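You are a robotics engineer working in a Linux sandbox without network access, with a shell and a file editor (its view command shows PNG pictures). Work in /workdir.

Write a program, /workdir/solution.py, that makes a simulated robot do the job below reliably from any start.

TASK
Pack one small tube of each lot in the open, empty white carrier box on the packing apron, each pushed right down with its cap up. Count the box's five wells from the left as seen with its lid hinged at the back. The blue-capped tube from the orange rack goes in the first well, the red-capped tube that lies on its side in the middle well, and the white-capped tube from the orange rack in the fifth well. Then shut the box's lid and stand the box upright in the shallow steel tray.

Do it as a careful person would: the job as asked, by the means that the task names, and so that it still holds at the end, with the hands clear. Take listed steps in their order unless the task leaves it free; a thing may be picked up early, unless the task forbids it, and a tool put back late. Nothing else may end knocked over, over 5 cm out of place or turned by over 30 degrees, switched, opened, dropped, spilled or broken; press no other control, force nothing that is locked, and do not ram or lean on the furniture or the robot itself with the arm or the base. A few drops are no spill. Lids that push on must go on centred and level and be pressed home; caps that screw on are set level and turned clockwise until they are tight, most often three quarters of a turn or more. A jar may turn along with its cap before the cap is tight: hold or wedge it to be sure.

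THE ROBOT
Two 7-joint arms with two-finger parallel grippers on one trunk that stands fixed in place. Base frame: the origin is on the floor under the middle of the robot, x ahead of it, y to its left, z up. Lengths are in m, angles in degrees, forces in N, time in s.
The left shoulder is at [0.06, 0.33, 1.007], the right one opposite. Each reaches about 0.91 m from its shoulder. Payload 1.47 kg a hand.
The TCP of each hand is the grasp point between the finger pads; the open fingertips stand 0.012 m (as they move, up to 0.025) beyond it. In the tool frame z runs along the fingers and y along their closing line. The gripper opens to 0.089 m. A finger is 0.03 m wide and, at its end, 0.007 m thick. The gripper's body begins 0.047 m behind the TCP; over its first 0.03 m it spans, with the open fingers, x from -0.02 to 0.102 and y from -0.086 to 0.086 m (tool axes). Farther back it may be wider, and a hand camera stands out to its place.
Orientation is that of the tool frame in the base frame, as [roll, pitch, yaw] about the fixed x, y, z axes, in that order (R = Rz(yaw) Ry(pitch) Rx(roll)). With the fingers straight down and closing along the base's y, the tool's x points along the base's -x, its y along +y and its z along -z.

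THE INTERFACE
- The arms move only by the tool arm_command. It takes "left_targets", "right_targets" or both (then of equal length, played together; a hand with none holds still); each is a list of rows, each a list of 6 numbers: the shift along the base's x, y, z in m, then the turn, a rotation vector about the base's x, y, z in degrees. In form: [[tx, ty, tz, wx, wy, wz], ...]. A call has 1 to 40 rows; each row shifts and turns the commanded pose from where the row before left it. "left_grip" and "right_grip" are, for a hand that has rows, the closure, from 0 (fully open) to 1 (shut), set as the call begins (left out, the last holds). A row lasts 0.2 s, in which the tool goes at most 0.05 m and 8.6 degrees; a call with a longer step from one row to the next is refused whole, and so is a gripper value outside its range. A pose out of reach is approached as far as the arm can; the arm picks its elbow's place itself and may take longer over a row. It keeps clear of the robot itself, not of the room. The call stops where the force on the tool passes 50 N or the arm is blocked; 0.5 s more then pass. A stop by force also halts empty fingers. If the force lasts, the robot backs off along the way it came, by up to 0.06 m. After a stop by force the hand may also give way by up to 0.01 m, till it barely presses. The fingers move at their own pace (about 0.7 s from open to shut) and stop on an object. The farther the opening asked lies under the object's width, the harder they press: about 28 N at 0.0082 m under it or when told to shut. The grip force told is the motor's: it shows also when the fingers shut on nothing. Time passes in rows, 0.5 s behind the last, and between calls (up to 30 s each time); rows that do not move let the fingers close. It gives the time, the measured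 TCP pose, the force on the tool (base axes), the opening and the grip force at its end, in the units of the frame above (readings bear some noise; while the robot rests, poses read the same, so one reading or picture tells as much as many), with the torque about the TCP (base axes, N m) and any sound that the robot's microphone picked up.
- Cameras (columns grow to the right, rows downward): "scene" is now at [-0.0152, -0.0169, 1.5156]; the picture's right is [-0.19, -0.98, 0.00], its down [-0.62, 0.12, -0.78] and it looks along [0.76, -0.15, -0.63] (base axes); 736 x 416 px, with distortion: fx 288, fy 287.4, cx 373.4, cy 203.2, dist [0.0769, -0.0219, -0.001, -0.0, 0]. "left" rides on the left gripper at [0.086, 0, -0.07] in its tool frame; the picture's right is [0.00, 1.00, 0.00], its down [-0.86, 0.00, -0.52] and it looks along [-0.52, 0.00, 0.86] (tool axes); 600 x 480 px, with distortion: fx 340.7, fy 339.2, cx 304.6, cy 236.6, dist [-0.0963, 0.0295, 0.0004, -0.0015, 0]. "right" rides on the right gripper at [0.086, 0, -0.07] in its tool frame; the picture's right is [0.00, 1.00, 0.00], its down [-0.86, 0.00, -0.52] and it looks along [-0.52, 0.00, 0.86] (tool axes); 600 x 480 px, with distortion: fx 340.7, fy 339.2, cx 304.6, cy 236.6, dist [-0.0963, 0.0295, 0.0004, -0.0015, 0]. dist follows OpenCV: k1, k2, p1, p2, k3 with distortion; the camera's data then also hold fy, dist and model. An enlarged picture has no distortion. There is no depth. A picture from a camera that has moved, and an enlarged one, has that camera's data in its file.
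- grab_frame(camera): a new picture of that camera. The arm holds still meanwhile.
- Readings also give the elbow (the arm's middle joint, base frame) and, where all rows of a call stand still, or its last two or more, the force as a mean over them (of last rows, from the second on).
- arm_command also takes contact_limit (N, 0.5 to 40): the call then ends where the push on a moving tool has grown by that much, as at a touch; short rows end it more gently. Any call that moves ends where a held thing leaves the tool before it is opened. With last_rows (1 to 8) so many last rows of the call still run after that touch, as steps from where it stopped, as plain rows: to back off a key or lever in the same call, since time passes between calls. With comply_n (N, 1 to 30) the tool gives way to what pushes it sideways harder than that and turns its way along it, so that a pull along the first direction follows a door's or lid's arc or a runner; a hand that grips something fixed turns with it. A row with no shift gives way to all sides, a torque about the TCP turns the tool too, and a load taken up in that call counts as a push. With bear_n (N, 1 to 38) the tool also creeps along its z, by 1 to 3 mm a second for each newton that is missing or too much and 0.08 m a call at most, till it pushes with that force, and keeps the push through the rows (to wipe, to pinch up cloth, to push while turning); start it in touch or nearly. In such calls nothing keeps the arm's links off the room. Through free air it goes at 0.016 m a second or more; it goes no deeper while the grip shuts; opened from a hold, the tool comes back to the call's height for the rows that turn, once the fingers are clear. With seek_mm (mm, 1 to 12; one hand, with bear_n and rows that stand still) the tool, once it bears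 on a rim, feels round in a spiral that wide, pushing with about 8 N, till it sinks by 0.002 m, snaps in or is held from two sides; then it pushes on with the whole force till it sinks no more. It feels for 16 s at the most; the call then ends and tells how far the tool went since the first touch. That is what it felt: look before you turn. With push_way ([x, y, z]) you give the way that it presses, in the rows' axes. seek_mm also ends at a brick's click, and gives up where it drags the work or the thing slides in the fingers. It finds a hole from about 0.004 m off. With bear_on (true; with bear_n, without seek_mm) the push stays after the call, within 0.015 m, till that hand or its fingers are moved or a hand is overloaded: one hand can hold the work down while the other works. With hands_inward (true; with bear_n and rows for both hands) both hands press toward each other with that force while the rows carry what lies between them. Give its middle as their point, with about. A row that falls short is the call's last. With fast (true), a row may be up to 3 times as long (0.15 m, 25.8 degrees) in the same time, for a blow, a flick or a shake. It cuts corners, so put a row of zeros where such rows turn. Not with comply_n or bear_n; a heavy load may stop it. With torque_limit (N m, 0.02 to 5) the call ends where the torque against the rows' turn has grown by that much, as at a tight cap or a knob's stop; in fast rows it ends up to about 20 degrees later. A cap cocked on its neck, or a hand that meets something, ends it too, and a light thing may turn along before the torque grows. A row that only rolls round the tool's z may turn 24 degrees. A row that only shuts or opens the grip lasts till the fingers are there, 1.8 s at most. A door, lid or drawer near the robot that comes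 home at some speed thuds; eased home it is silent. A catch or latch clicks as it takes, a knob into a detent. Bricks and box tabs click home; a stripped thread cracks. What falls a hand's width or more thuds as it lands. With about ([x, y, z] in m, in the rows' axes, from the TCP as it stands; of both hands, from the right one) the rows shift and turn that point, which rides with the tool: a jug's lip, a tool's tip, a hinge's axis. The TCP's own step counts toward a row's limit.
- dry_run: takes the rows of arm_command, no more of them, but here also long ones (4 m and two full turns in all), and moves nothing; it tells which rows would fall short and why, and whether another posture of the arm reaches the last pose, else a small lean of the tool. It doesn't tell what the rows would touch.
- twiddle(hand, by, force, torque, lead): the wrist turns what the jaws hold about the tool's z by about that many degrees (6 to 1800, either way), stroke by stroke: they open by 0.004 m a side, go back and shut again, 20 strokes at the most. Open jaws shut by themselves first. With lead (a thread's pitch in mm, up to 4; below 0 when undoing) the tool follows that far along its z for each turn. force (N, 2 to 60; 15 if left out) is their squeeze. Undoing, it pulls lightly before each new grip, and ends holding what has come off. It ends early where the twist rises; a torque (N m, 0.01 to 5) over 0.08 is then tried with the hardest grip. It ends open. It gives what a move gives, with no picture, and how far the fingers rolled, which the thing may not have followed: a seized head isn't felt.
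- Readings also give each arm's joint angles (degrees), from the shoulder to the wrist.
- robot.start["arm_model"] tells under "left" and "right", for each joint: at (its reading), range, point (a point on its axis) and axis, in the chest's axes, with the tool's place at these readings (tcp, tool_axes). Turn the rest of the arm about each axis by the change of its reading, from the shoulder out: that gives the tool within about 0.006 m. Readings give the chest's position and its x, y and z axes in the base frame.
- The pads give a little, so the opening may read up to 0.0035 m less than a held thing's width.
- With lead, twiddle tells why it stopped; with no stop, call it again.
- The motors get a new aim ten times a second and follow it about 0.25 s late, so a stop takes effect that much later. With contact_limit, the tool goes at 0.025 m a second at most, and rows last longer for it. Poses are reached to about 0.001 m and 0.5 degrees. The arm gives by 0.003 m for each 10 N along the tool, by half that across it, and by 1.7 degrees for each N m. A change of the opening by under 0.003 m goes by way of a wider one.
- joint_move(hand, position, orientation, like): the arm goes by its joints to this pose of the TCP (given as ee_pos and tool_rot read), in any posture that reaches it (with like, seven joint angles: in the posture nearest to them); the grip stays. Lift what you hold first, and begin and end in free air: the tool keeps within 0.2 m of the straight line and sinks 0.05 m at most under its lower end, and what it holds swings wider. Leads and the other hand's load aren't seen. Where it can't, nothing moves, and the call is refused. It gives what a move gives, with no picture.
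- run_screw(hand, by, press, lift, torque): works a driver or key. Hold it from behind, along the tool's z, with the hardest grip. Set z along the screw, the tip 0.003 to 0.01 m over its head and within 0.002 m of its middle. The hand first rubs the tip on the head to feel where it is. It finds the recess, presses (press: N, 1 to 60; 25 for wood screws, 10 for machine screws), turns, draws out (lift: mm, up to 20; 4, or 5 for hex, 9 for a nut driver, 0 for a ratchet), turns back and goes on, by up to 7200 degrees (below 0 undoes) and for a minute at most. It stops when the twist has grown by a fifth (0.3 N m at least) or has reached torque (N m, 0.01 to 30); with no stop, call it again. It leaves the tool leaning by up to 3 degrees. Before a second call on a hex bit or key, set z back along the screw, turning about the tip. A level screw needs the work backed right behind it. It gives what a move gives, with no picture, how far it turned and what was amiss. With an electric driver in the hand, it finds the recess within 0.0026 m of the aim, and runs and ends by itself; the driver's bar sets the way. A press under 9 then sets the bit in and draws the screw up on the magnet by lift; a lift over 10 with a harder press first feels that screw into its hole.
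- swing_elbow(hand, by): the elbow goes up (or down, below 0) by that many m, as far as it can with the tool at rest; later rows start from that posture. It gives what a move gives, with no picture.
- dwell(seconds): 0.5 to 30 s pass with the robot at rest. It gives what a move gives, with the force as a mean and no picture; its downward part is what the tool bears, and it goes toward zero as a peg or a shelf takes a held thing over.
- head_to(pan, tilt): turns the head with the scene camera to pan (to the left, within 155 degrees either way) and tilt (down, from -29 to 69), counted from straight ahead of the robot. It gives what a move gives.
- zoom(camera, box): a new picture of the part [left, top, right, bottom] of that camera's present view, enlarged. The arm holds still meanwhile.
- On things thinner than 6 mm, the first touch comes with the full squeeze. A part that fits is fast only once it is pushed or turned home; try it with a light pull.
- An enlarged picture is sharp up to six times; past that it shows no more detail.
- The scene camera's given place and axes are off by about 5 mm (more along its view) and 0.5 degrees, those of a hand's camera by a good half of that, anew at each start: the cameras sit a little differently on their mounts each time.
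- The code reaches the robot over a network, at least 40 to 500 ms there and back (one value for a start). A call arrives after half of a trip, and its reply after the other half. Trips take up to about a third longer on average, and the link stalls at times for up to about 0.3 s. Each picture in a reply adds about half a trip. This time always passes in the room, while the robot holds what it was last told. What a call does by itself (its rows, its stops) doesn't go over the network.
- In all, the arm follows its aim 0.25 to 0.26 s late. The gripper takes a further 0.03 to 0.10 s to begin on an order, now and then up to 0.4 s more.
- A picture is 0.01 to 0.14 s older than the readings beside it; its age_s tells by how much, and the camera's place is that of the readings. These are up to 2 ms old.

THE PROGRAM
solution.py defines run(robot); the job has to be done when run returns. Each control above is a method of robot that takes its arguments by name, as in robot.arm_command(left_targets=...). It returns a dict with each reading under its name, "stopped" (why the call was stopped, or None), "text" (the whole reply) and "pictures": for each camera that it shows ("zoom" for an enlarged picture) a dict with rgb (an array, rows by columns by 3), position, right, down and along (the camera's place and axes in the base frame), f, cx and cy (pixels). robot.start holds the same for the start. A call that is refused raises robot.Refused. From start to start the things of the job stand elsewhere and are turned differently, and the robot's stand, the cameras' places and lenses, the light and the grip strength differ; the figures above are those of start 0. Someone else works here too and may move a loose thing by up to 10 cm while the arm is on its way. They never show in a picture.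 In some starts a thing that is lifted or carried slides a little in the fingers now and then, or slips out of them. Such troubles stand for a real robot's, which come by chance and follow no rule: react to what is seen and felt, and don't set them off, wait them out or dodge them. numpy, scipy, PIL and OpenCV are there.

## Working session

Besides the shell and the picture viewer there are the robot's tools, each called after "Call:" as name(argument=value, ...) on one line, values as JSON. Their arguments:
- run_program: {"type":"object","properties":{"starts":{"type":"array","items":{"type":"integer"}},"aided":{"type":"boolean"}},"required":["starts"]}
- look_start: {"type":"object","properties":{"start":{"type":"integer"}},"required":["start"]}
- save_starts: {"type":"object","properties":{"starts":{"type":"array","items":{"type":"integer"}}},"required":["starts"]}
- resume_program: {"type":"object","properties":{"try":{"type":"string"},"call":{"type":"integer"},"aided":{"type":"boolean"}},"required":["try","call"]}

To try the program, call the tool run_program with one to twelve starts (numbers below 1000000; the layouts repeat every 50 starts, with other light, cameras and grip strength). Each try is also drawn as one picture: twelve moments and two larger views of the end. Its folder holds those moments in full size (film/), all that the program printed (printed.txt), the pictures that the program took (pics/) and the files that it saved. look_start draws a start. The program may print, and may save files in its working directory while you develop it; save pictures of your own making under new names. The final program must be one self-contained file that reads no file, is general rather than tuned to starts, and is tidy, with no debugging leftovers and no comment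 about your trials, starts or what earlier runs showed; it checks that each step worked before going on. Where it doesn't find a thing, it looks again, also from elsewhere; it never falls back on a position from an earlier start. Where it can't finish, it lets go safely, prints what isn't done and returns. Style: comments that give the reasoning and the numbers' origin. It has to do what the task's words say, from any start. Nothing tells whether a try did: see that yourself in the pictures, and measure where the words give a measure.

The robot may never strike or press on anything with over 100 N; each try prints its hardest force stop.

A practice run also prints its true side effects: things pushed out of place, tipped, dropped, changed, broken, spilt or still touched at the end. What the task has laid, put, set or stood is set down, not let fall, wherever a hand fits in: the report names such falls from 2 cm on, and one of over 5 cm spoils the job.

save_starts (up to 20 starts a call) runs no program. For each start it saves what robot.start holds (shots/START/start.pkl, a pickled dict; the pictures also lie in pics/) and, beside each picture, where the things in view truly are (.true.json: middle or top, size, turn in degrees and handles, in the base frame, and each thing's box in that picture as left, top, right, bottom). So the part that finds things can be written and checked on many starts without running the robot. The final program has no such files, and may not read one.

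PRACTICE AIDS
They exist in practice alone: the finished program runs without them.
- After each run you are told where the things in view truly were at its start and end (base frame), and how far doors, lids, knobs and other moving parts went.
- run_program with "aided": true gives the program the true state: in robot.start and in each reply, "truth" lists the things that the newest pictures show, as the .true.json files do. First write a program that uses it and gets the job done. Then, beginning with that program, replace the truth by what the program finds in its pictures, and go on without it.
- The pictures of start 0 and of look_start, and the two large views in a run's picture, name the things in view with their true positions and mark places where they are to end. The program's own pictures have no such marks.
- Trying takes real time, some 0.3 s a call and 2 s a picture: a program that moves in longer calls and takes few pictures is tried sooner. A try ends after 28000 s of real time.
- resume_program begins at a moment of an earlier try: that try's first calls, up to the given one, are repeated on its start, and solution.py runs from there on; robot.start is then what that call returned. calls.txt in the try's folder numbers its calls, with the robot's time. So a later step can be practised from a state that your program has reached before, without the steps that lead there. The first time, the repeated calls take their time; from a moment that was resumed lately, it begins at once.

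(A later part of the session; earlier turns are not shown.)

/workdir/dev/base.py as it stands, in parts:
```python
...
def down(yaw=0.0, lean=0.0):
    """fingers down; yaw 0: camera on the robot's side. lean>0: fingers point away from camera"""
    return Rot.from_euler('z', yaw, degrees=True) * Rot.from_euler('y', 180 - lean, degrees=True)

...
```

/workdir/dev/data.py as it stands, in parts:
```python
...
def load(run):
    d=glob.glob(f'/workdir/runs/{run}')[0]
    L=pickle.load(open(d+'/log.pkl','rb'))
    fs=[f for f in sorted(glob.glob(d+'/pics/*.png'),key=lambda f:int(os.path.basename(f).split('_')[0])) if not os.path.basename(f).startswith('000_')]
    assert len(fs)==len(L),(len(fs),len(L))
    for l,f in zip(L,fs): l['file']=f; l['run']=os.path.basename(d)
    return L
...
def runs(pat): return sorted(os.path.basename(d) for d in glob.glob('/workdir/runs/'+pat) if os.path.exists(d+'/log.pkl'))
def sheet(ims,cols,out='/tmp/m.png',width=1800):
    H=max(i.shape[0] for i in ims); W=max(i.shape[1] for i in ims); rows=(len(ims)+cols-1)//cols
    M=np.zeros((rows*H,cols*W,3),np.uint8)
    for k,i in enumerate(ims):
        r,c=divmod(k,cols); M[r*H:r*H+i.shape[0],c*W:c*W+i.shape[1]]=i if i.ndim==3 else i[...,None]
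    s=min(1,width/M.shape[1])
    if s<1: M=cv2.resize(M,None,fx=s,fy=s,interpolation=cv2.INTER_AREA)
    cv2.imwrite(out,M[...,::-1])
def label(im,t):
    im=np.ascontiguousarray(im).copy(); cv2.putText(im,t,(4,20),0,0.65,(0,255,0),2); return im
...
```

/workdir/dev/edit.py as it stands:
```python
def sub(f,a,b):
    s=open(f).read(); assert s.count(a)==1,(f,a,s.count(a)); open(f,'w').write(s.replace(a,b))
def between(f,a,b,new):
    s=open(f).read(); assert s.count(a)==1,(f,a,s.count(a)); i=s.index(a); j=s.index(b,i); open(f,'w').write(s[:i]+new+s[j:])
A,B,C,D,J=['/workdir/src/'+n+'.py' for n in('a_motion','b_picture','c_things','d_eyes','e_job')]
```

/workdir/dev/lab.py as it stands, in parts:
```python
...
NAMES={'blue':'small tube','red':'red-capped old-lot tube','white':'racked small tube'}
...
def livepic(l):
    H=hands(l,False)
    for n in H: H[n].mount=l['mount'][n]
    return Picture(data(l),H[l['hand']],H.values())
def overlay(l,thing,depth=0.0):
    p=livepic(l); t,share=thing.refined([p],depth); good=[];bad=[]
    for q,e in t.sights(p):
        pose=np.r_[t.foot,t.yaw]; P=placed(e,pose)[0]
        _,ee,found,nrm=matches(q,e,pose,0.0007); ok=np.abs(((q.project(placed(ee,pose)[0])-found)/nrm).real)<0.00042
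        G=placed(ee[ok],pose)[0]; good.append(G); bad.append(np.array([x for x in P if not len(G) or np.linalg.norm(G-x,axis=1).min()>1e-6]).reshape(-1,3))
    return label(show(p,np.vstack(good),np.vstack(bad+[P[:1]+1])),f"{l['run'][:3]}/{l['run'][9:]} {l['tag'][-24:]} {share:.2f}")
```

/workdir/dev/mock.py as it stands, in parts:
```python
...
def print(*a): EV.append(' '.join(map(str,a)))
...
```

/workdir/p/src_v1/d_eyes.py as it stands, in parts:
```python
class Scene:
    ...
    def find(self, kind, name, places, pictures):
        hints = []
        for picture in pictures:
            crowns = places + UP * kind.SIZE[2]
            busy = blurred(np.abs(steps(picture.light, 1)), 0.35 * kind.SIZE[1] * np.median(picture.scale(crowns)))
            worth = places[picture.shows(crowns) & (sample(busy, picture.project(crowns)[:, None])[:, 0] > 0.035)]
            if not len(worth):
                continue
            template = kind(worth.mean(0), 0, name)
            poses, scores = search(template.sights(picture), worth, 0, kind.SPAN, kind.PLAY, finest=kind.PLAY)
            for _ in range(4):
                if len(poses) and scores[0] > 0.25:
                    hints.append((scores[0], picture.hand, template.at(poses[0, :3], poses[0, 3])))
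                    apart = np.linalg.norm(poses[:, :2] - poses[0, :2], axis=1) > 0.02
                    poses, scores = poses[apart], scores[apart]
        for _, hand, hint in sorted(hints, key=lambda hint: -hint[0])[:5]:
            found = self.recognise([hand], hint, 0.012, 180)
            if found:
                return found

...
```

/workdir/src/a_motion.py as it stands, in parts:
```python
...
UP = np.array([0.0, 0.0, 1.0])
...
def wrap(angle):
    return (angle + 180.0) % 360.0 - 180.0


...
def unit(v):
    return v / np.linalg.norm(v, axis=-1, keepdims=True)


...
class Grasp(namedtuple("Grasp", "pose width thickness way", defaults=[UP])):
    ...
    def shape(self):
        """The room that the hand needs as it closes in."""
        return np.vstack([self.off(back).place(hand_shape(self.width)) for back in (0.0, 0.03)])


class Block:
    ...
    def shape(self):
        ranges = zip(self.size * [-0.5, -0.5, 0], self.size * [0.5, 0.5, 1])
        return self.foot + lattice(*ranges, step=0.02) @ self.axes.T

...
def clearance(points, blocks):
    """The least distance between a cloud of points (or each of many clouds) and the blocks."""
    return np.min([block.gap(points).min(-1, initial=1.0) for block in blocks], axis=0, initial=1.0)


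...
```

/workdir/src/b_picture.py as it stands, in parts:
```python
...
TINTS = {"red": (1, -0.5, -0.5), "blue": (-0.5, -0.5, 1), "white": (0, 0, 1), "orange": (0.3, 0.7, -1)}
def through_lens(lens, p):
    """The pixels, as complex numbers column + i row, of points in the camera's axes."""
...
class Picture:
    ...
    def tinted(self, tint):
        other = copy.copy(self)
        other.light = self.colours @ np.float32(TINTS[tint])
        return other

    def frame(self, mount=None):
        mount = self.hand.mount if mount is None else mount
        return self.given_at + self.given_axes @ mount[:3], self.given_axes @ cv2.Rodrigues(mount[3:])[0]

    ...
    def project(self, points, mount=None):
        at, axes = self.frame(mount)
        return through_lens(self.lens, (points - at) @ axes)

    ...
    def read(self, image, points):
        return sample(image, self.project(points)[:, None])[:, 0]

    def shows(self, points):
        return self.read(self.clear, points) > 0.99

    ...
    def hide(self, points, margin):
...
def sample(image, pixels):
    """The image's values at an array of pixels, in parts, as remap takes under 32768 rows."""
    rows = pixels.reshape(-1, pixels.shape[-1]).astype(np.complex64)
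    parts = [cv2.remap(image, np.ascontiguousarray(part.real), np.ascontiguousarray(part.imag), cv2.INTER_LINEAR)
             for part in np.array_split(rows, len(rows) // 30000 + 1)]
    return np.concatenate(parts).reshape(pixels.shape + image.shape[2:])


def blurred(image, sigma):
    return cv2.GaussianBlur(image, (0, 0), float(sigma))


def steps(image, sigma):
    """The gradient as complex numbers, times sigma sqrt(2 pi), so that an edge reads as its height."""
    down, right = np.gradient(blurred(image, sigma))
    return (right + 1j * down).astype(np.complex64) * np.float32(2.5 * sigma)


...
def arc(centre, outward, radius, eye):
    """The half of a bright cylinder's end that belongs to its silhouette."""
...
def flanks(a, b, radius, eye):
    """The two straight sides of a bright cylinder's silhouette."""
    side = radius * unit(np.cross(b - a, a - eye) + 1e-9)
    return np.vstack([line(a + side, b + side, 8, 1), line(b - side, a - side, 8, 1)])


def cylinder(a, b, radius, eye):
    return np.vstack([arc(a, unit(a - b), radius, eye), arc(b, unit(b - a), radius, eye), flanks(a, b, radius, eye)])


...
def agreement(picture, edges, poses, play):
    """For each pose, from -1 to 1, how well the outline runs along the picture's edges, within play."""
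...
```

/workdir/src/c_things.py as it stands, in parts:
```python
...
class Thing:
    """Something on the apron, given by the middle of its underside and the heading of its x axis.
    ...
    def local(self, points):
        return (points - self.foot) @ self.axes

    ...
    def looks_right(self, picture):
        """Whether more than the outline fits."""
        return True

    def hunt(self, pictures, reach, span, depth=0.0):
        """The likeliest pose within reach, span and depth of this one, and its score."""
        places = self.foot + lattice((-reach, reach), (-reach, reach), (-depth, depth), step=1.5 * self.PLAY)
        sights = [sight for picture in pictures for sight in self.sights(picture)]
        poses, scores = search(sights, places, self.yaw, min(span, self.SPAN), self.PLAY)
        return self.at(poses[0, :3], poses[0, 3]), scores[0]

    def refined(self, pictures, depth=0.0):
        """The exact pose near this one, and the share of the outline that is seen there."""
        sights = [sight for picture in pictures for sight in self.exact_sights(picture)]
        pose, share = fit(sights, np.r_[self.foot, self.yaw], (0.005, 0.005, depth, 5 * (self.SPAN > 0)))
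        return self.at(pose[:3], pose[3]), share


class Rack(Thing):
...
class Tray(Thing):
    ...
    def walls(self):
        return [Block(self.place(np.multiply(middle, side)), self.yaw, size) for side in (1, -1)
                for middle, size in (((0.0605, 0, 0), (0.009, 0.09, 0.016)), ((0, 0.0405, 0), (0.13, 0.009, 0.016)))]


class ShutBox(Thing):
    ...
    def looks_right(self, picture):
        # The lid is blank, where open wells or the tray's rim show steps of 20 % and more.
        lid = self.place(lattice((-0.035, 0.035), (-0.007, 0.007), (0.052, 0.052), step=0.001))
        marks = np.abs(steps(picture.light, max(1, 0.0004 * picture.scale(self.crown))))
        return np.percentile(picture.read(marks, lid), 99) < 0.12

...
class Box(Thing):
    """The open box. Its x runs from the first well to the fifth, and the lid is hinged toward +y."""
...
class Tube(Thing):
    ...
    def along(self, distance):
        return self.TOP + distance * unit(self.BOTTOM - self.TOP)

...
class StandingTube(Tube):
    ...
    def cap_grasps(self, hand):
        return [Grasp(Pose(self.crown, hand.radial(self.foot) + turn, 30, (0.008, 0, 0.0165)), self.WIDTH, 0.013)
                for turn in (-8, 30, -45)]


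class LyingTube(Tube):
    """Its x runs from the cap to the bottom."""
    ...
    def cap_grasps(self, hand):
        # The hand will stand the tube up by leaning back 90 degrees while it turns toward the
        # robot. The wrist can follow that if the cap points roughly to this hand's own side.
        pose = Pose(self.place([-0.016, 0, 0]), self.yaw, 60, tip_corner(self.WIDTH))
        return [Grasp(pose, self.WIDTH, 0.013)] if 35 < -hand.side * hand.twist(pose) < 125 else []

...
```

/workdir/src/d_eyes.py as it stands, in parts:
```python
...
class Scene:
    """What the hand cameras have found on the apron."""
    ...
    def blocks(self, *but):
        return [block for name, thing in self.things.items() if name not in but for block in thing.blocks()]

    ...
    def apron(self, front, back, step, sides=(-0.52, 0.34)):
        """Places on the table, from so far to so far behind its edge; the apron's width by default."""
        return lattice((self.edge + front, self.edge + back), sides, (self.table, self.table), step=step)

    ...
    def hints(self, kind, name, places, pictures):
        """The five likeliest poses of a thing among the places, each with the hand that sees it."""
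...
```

View /tmp/m.png

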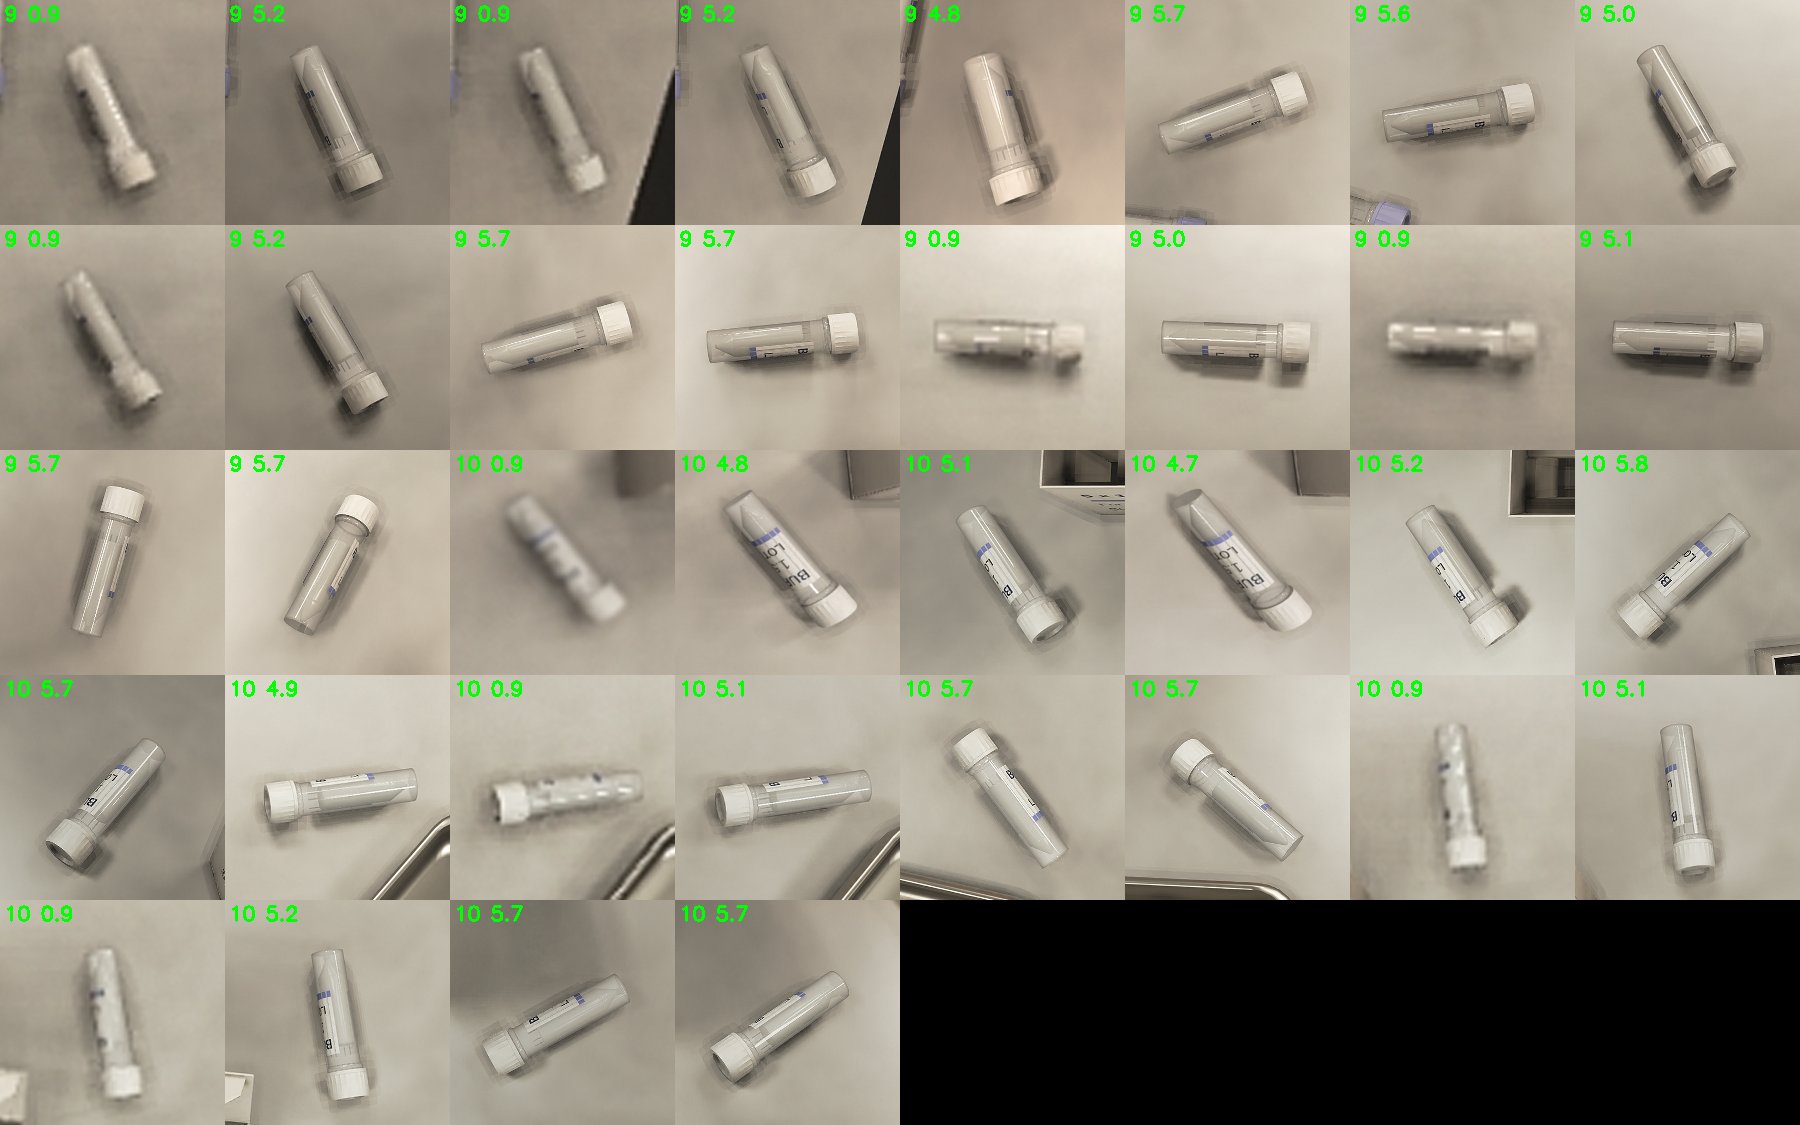

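```bash
cd /workdir && cat > dev/tubes.py <<'EOF'
exec(open('/workdir/dev/lab.py').read())
def lying(l,nm):
    t=l['T'].get(NAMES[nm])
    if not(t and t['tilt']>80 and 0.82<t['centre'][2]<0.832): return None
    c=np.array(t['centre']); cam=l['cam']; p=(c-cam['position'])@np.column_stack([cam['right'],cam['down'],cam['along']]); z=through_lens(cam,p)
    if p[2]>0 and 25<z.real<575 and 25<z.imag<455: return np.r_[c[:2],l['table']+(0.004 if c[2]>0.828 else 0)],abs(z-300-240j),cam['f']/p[2]
def samples(pats):
    """groups of pictures of one resting tube"""
    G={}
    for pat in pats:
        for r in runs(pat):
            try: L=load(r)
            except AssertionError: continue
            for l in L:
                if 'study' in l['tag'] or not any(l['mount'][l['hand']]): continue
                for nm in NAMES:
                    s=lying(l,nm)
                    if s and (s[1]<70 and 3800<s[2] or s[2]<1300 and 'confirm' not in l['tag']): G.setdefault((r,nm,*np.round(s[0][:2],3)),[]).append((l,s))
    return G
EOF
cat > /tmp/v.py <<'EOF'
exec(open('dev/tubes.py').read())
G=samples(['023*','022*','020*'])
acc={n:[] for n in NAMES}; REF={}
for k,v in G.items():
    Z=[(l,s) for l,s in v if s[2]>3000]
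    if not Z: continue
    P=[livepic(l) for l,s in Z][:4]
    t=LyingTube(Z[0][1][0],0,k[1]).hunt(P,0.001,180)[0]; t,sh=t.refined(P)
    REF[k]=t.foot,t.yaw
    print(k[:2],len(Z),'%.2f'%sh,(1000*(t.foot-Z[0][1][0]))[:2],'%.0f'%t.yaw)
    for p in P:
        a,b=t.ends; ax=unit(b-a); side=unit(np.cross(ax,a-p.eye))
        if abs(unit((a+b)/2-p.eye)@ax)>0.3: continue
        u,w=np.meshgrid(np.arange(-40,520)*1e-4,np.arange(-100,100)*1e-4)
        pts=a+u[...,None]*ax+w[...,None]*side
        im=sample(p.light,p.project(pts)); acc[k[1]].append(np.abs(steps(im,2)).clip(0,0.15))
pickle.dump(REF,open('p/ref.pkl','wb'))
ims=[label(np.dstack([(np.mean(a,0)/0.15*255).astype(np.uint8)]*3),f'{n} {len(a)}') for n,a in acc.items()]
sheet([cv2.resize(i,None,fx=1.5,fy=1.5) for i in ims],2)
A=np.mean(acc['white']+acc['blue']+acc['red'],0); A=(A+A[::-1])/2
for s in (2,4,6,9.5,10.5,12,14,18,24,30,34,36,38,40,42,44,46): c=A[135:175,int(40+s*10)-3:int(40+s*10)+4].mean(1); print(s,(c.argmax()+35.5)/10,end=' | ')
EOF
python3 /tmp/v.py
```

```text
('023_start10', 'blue') 5 0.60 [-0.24 -0.65] -16
('023_start10', 'red') 6 0.73 [-0.7  -0.28] -96
('023_start10', 'white') 6 0.43 [ 0.46 -0.57] 37
('023_start10', 'blue') 4 0.74 [ 0.2  -0.68] 16
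('023_start10', 'white') 4 0.55 [ 0.83 -0.81] -81
('023_start10', 'blue') 4 0.57 [ 0.21 -0.52] -27
('023_start10', 'white') 4 0.59 [-0.11  0.08] 8
('023_start11', 'red') 6 0.40 [-1.32 -0.53] -96
('023_start11', 'blue') 4 0.66 [-0.23  0.23] 57
('023_start11', 'blue') 4 0.58 [0.07 1.8 ] 108
('023_start11', 'blue') 6 0.43 [ 0.81 -1.3 ] 112
('023_start9', 'blue') 5 0.58 [-0.54 -0.22] -3
('023_start9', 'red') 2 0.56 [-1.5   0.17] -97
('023_start9', 'white') 6 0.42 [-1.01  0.46] 21
('023_start9', 'red') 4 0.69 [-0.54 -0.51] -96
('023_start9', 'white') 4 0.57 [-0.1   0.26] 29
('023_start9', 'blue') 4 0.62 [-0.14  0.03] -88
('023_start9', 'blue') 4 0.69 [-0.02  0.14] -75
('023_start9', 'white') 4 0.60 [ 0.18 -0.41] 87
('022_start0', 'red') 2 0.86 [-0.3   0.04] -96
('022_start0', 'red') 3 0.73 [-0.14  0.23] 101
('022_start1', 'red') 2 0.85 [-0.42  0.71] -96
('022_start3', 'red') 1 0.96 [-0.03  0.58] -96
('022_start4', 'red') 2 0.84 [-0.05  0.01] -96
('022_start6', 'red') 2 0.90 [-0.87  0.33] -96
('022_start8', 'red') 1 0.79 [-0.41  0.  ] -96
('022_start8', 'red') 3 0.80 [-0.25 -0.38] 90
('020_start1', 'red') 7 0.46 [-0.4   0.54] -97
('020_start1', 'blue') 3 0.48 [-1.73  0.45] -135
('020_start17', 'red') 2 0.85 [0.17 0.47] -96
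('020_start17', 'white') 3 0.52 [ 0.9  -1.16] 114
('020_start17', 'white') 3 0.80 [0.54 0.65] -90
('020_start19', 'red') 2 0.92 [-0.3   0.31] -96
('020_start4', 'red') 7 0.69 [-1.36 -0.2 ] -97
2 6.35 | 4 6.45 | 6 6.35 | 9.5 5.15 | 10.5 4.65 | 12 4.65 | 14 4.85 | 18 4.95 | 24 5.05 | 30 5.05 | 34 5.05 | 36 4.85 | 38 4.85 | 40 4.85 | 42 4.85 | 44 4.85 | 46 4.85 | 
```

View /tmp/m.png

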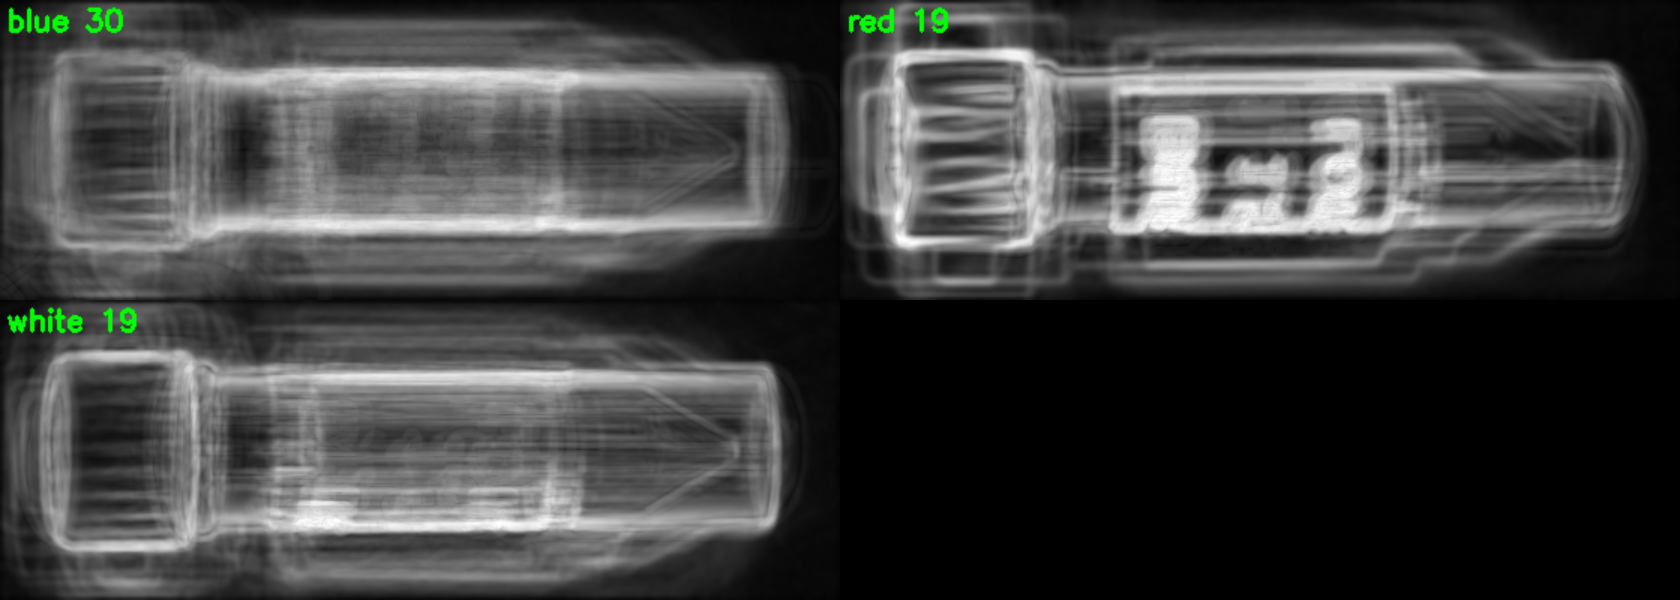

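```bash
cd /workdir && cat > dev/evt.py <<'EOF'
exec(open('/workdir/dev/tubes.py').read())
REF=pickle.load(open('/workdir/p/ref.pkl','rb'))
G=samples(['023*','022*','020*','024*'])
POS=[(k,l,s) for k,v in G.items() for l,s in v if s[2]>3000 and k in REF]
NEG=[]
for r in ('022_start0','022_start3'):
    for l in load(r):
        if l['tag']=='survey/recognise' and l['rep']['time_s']>240:
            p=l['cam']; 
            if p['f']>1300:
                d=np.array(p['along'])+np.array(p['right'])*(300-p['cx'])/p['f']+np.array(p['down'])*(240-p['cy'])/p['f']; at=p['position']+d*(0.83-p['position'][2])/d[2]
                if all(np.linalg.norm(at[:2]-l['T'][n]['centre'][:2])>0.05 for n in NAMES.values() if n in l['T']) and all(np.linalg.norm(at[:2]-a[:2])>0.012 for _,a in NEG): NEG.append((l,np.r_[at[:2],0.82]))
def ev(names,verbose=False,neg=True):
    rng=np.random.default_rng(0); bad=[]
    for nm in names:
        R=[]
        for k,l,s in POS:
            if k[1]!=nm: continue
            p=livepic(l); t=LyingTube(s[0]+np.r_[rng.uniform(-0.007,0.007,2),0],0,nm)
            t,sc=t.hunt([p],0.012,180); t,sh=t.refined([p]); ok=t.looks_right(p)
            e=np.linalg.norm(t.foot[:2]-s[0][:2])*1000; ey=abs(wrap(t.yaw-REF[k][1])); R.append((sh,e,ey,ok,sc))
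            if e>3 or ey>5 or sh<0.6 or not ok: bad.append((l,t))
        R=np.array(R); good=(R[:,1]<3)&(R[:,2]<5)
        N=[]
        for l,at in NEG*neg:
            p=livepic(l); t,sc=LyingTube(at,0,nm).hunt([p],0.012,180); t,sh=t.refined([p]); N.append((sh*t.looks_right(p),sc*t.looks_right(p)))
        print(nm,len(R),'wrong',(~good).sum(),np.round(R[~good,0],2),'colour fails',(R[good,3]==0).sum(),'share',np.round(np.percentile(R[good,0],[0,10,50]),2),'score',np.round(np.percentile(R[good,4],[0,10,50]),2),'err',np.round(np.percentile(R[good,1],[50,90]),1),'neg',np.round(np.sort(N,0)[-3:].T,2).tolist() if neg else '',flush=True)
    return bad
EOF
cat > /tmp/v.py <<'EOF'
exec(open('dev/evt.py').read())
print(len(POS),len(NEG))
V=sys.argv[1]
def mk(gain,capsign):
    TINTS['faint']=(gain/3,)*3
    def sights(self,picture):
        eye=self.local(picture.eye); un=np.array([1,1,1,1,1,1,0])
        body=np.vstack([flanks(self.along(0.012),self.along(0.029),0.0049,eye),flanks(self.along(0.029),self.BOTTOM,0.0049,eye),arc(self.BOTTOM,unit(self.BOTTOM-self.TOP),0.0048,eye)])*un
        cap=cylinder(self.TOP,self.along(0.0083),0.0063,eye)
        return [(picture.tinted('faint'),cap*(1 if capsign else un)) if self.name=='white' else (picture.tinted(self.name),cap),(picture.tinted('faint'),body)]
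    LyingTube.sights=sights
if V=='a':
    print('old'); ev(['white','blue','red'])
    print('gain1 unsigned'); mk(1,0); ev(['white'])
else:
    print('gain2 unsigned'); mk(2,0); ev(['white','blue','red'])
    print('gain2 signed'); mk(2,1); ev(['white'])
EOF
time (python3 /tmp/v.py a > /tmp/oa & python3 /tmp/v.py b > /tmp/ob; wait); cat /tmp/oa /tmp/ob
```

```text
129 49
old
white 34 wrong 1 [0.29] colour fails 0 share [0.42 0.53 0.62] score [0.29 0.31 0.42] err [0.9 1.4] neg [[0.33, 0.33, 0.4], [0.43, 0.43, 0.44]]
blue 43 wrong 2 [0.25 0.49] colour fails 1 share [0.26 0.68 0.78] score [0.25 0.37 0.46] err [0.7 1.7] neg [[0.0, 0.0, 0.0], [0.0, 0.0, 0.0]]
red 52 wrong 2 [0.79 0.79] colour fails 0 share [0.74 0.78 0.88] score [0.49 0.5  0.59] err [0.7 1.9] neg [[0.36, 0.39, 0.43], [0.28, 0.29, 0.29]]
gain1 unsigned
white 34 wrong 1 [0.41] colour fails 0 share [0.69 0.77 0.84] score [0.32 0.38 0.47] err [0.7 1.4] neg [[0.43, 0.46, 0.49], [0.37, 0.38, 0.41]]
129 49
gain2 unsigned
white 34 wrong 2 [0.57 0.39] colour fails 0 share [0.69 0.79 0.87] score [0.37 0.43 0.54] err [0.7 1.4] neg [[0.48, 0.51, 0.57], [0.43, 0.44, 0.45]]
blue 43 wrong 3 [0.4  0.32 0.43] colour fails 1 share [0.49 0.75 0.92] score [0.29 0.39 0.59] err [0.6 2.1] neg [[0.0, 0.0, 0.0], [0.0, 0.0, 0.0]]
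red 52 wrong 1 [0.87] colour fails 0 share [0.74 0.79 0.87] score [0.36 0.39 0.54] err [0.8 2. ] neg [[0.4, 0.47, 0.52], [0.37, 0.37, 0.38]]
gain2 signed
white 34 wrong 3 [0.17 0.47 0.61] colour fails 0 share [0.63 0.66 0.78] score [0.47 0.5  0.61] err [0.7 1.6] neg [[0.37, 0.41, 0.48], [0.48, 0.48, 0.49]]
real	4m29.110s
user	7m12.910s
sys	1m2.838s
```

```bash
cd /workdir && cat > /tmp/e.py <<'EOF'
exec(open('dev/edit.py').read())
between(C,"        # The cap alone leaves the turn unsure; the body and","    def cap_grasps(self, hand):\n        # The hand will stand",'''        # The clear body and a white cap can be brighter or darker than the steel, and the label may
        # face down. So it is the silhouette that counts, whichever way its edges step.
        eye, (tinted, cap) = self.local(picture.eye), super().sights(picture)[0]
        body = np.vstack([flanks(self.along(0.012), self.along(0.029), 0.0049, eye),
                          flanks(self.along(0.029), self.BOTTOM, 0.0049, eye),
                          arc(self.BOTTOM, unit(self.BOTTOM - self.TOP), 0.0048, eye)])
        body[:, 6] = 0
        cap[:, 6] *= self.name != "white"
        return [(tinted, cap), (picture, body)]

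''')
EOF
python3 /tmp/e.py; cat > /tmp/v.py <<'EOF'
exec(open('dev/evt.py').read())
bad=ev(['white','blue','red'],neg=False)
sheet([overlay(l,t) for l,t in bad][:12],4)
EOF
time python3 /tmp/v.py
```

```text
white 34 wrong 1 [0.41] colour fails 0 share [0.69 0.77 0.84] score [0.32 0.38 0.47] err [0.7 1.4] neg 
blue 43 wrong 2 [0.39 0.32] colour fails 2 share [0.4  0.73 0.91] score [0.26 0.34 0.55] err [0.7 2.1] neg 
red 52 wrong 1 [0.86] colour fails 0 share [0.72 0.79 0.86] score [0.34 0.36 0.5 ] err [0.8 2. ] neg 
real	1m15.054s
user	1m6.931s
sys	0m8.104s
```

View /tmp/m.png

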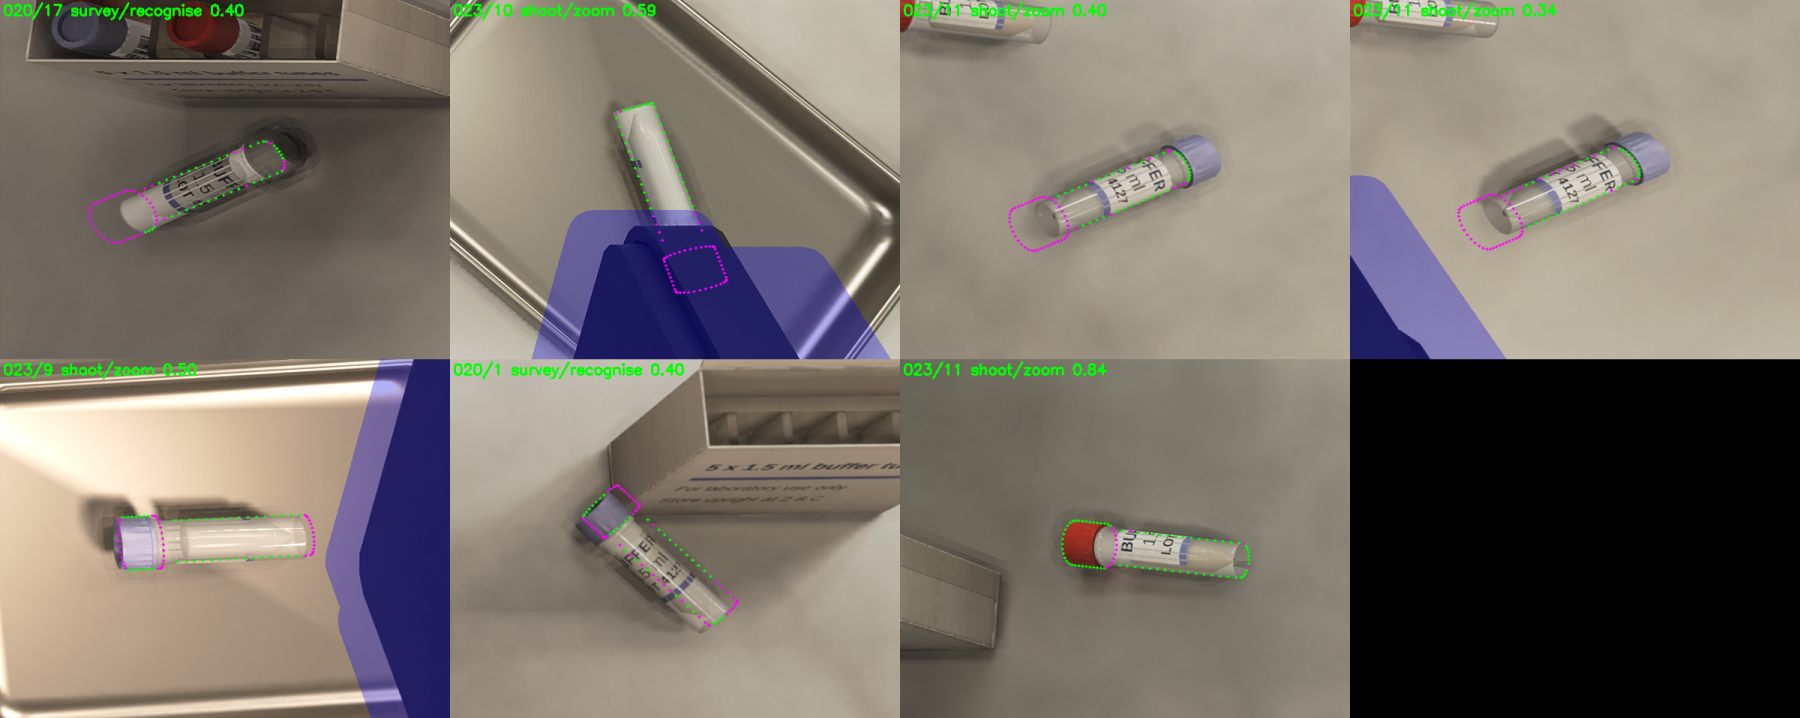

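```bash
cd /workdir && cat > /tmp/v.py <<'EOF'
exec(open('dev/evt.py').read())
LyingTube.PLAY=float(sys.argv[1])
t0=time.time(); bad=ev(['white','blue','red'],neg=False); print(time.time()-t0)
if sys.argv[1]=='0.001': sheet([overlay(l,t) for l,t in bad][:8]+[overlay(l,LyingTube(s[0],REF[k][1],k[1])) for k,l,s in POS if k[:2]==('023_start11','blue') and abs(REF[k][1]-112)<2][:4],4)
EOF
python3 /tmp/v.py 0.001 > /tmp/oa & python3 /tmp/v.py 0.0013; wait; cat /tmp/oa
```

```text
white 34 wrong 1 [0.41] colour fails 0 share [0.69 0.77 0.84] score [0.33 0.38 0.48] err [0.7 1.4] neg 
blue 43 wrong 5 [0.36 0.4  0.34 0.41 0.42] colour fails 2 share [0.4  0.75 0.92] score [0.32 0.35 0.53] err [0.6 2. ] neg 
red 52 wrong 1 [0.86] colour fails 0 share [0.72 0.8  0.86] score [0.33 0.36 0.47] err [0.8 2. ] neg 
96.14889430999756
white 34 wrong 1 [0.41] colour fails 0 share [0.69 0.78 0.84] score [0.32 0.38 0.47] err [0.7 1.4] neg 
blue 43 wrong 2 [0.39 0.34] colour fails 2 share [0.4  0.73 0.91] score [0.26 0.35 0.55] err [0.6 2.1] neg 
red 52 wrong 1 [0.86] colour fails 0 share [0.72 0.79 0.86] score [0.34 0.37 0.5 ] err [0.8 2. ] neg 
90.04861998558044
```

View /tmp/m.png

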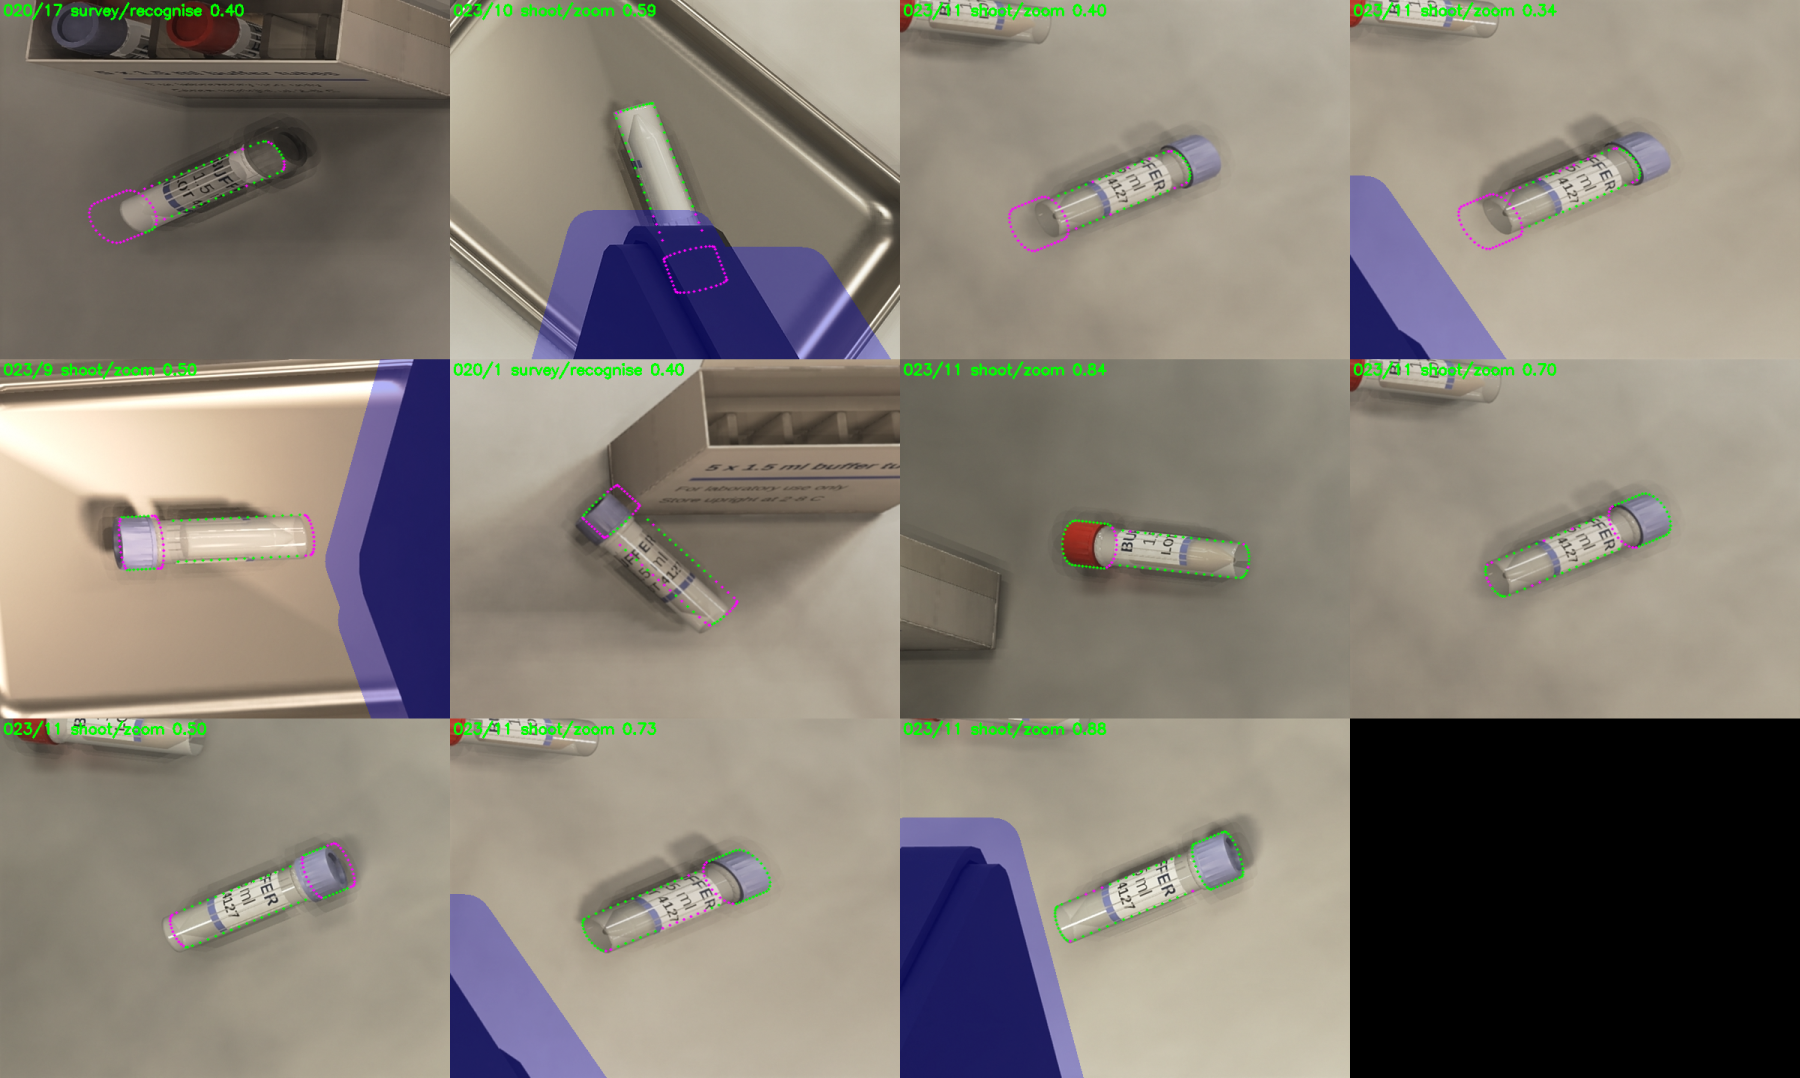

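```bash
cd /workdir && cat > /tmp/v.py <<'EOF'
exec(open('dev/evt.py').read())
for k,l,s in [x for x in POS if x[0][:2]==('023_start11','blue') and abs(REF[x[0]][1]-112)<2][:4]:
    p=livepic(l); t=LyingTube(s[0],REF[k][1],k[1]).refined([p])[0]
    f=t.hunt([p],0.012,180)[0]
    print(f.yaw,t.yaw,1000*(f.foot-t.foot),1000*(t.foot-s[0]))
    for play in (0.002,0.001,0.0005):
        print('  ',play,[np.array([agreement(q,e,np.r_[x.foot,x.yaw][None],play)[0] for q,e in t.sights(p)]) for x in (t,f)])
EOF
python3 /tmp/v.py
```

```text
112.72277214339545 112.54239341100606 [0. 0. 0.] [ 0.51 -0.72  0.  ]
   0.002 [array([0.5 , 0.69]), array([0.5 , 0.69])]
   0.001 [array([0.51, 0.58]), array([0.5 , 0.58])]
   0.0005 [array([0.47, 0.51]), array([0.47, 0.51])]
112.42158096219919 112.24313091826554 [-1.  2.  0.] [0.39 0.2  0.  ]
   0.002 [array([0.57, 0.6 ]), array([0.8 , 0.74])]
   0.001 [array([0.34, 0.5 ]), array([0.8 , 0.68])]
   0.0005 [array([0.27, 0.47]), array([0.74, 0.64])]
112.77032701154167 111.71272093283085 [-0.5  0.   0. ] [ 0.55 -1.43  0.  ]
   0.002 [array([0.53, 0.67]), array([0.53, 0.67])]
   0.001 [array([0.54, 0.57]), array([0.53, 0.59])]
   0.0005 [array([0.5 , 0.52]), array([0.47, 0.56])]
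112.09120848149155 112.2696278875431 [0. 0. 0.] [-0.4   1.46  0.  ]
   0.002 [array([0.81, 0.75]), array([0.81, 0.75])]
   0.001 [array([0.8 , 0.67]), array([0.8 , 0.66])]
   0.0005 [array([0.75, 0.57]), array([0.75, 0.57])]
```

```bash
cd /workdir && cat > /tmp/e.py <<'EOF'
exec(open('dev/edit.py').read())
sub(C,'''        return [(tinted, cap), (picture, body)]

''','''        return [(tinted, cap), (picture, body)]

    def hunt(self, pictures, reach, span, depth=0.0):
        # The silhouette changes as the tube turns, so each eighth of a turn gets its own.
        sectors = (self.at(self.foot, self.yaw + turn) for turn in range(0, 2 * span, 45))
        return max((Thing.hunt(tube, pictures, reach, min(span, 23), depth) for tube in sectors), key=lambda found: found[1])

''')
sub(B,'''    def frame(self, mount=None):''','''    def without(self, blocks):
        other = copy.copy(self)
        other.clear = self.clear.copy()
        for block in blocks:
            other.hide(block.shape(), 0.003)
        return other

    def frame(self, mount=None):''')
EOF
python3 /tmp/e.py; cat > /tmp/v.py <<'EOF'
exec(open('dev/evt.py').read())
t0=time.time(); bad=ev(['white','blue','red']); print(time.time()-t0)
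EOF
python3 /tmp/v.py > /tmp/oa &
cat > dev/evh.py <<'EOF'
exec(open('/workdir/dev/tubes.py').read()); exec(open('/workdir/src/d_eyes.py').read())
G=samples(['023*','022*','020*','024*'])
WIDE=[(k,l,s) for k,v in G.items() for l,s in [x for x in v if x[1][2]<1300 and x[0]['tag'] in('survey','shoot/wide')][:6]]
def scene(l):
    sc=Scene(None,[]); sc.table=l['table']; T=l['T']; sc.edge=T['tube rack']['centre'][0]-0.31
    f=lambda n:(np.r_[T[n]['centre'][:2],sc.table],T[n]['yaw'])
    sc.things=dict(rack=Rack(*f('tube rack'),'rack'),tray=Tray(*f('steel tray'),'tray'),box=Box(*f('carrier box'),'box'))
    return sc
EOF
cat > /tmp/w.py <<'EOF'
exec(open('dev/evh.py').read())
import collections
R=collections.defaultdict(list)
for k,l,s in WIDE:
    sc=scene(l); p=livepic(l).without(sc.blocks('tray')+sc.things['tray'].walls())
    if not p.shows(s[0][None]+UP*0.013)[0]: continue
    places=sc.apron(0.01,0.3,0.003); places=places[clearance(places[:,None],sc.blocks('tray'))>0.004]
    H=sc.hints(LyingTube,k[1],places,[p]); d=[np.linalg.norm(h.foot[:2]-s[0][:2])<0.012 for _,h in H]
    busy=blurred(np.abs(steps(p.light,1))*p.clear,0.005*s[2]); v=p.read(busy,places+UP*0.006)*p.shows(places+UP*0.006); P=places; rank=9
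    for i in range(9):
        b=P[v.argmax()]
        if np.linalg.norm(b[:2]-s[0][:2])<0.02: rank=i; break
        m=np.linalg.norm(P-b,axis=1)>0.03; P,v=P[m],v[m]
    R[k[1]].append((d.index(True) if any(d) else 9,rank,round(float(v.max()),3)))
for n,r in R.items(): print(n,len(r),'template',np.bincount([x[0] for x in r]),'blob',np.bincount([x[1] for x in r]),'busy',np.percentile([x[2] for x in r],[0,10,50]))
EOF
time python3 /tmp/w.py; wait; cat /tmp/oa
```

```text
blue 29 template [22  5  1  0  0  0  0  0  0  1] blob [7 9 6 4 2 0 1] busy [0.11 0.15 0.19]
red 36 template [32  3  0  0  0  0  0  0  0  1] blob [21  4  7  2  1  0  1] busy [0.14 0.18 0.25]
white 26 template [10  9  3  4] blob [5 6 3 1 9 1 1] busy [0.14 0.15 0.2 ]
Still running in the background as job /tmp/bash_jobs.1000/3d9e1d1c1d26 (pid 6010).
real	2m31.973s
user	2m26.320s
sys	0m2.577s
```

```bash
sleep 120; cat /tmp/oa; cat /tmp/bash_jobs.1000/3d9e1d1c1d26/rc
```

```text
white 34 wrong 0 [] colour fails 0 share [0.7  0.78 0.83] score [0.41 0.43 0.49] err [0.7 1.4] neg [[0.5, 0.53, 0.62], [0.37, 0.4, 0.4]]
blue 43 wrong 0 [] colour fails 1 share [0.59 0.75 0.91] score [0.33 0.5  0.61] err [0.7 1.8] neg [[0.0, 0.0, 0.0], [0.0, 0.0, 0.0]]cat: /tmp/bash_jobs.1000/3d9e1d1c1d26/rc: No such file or directory
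```

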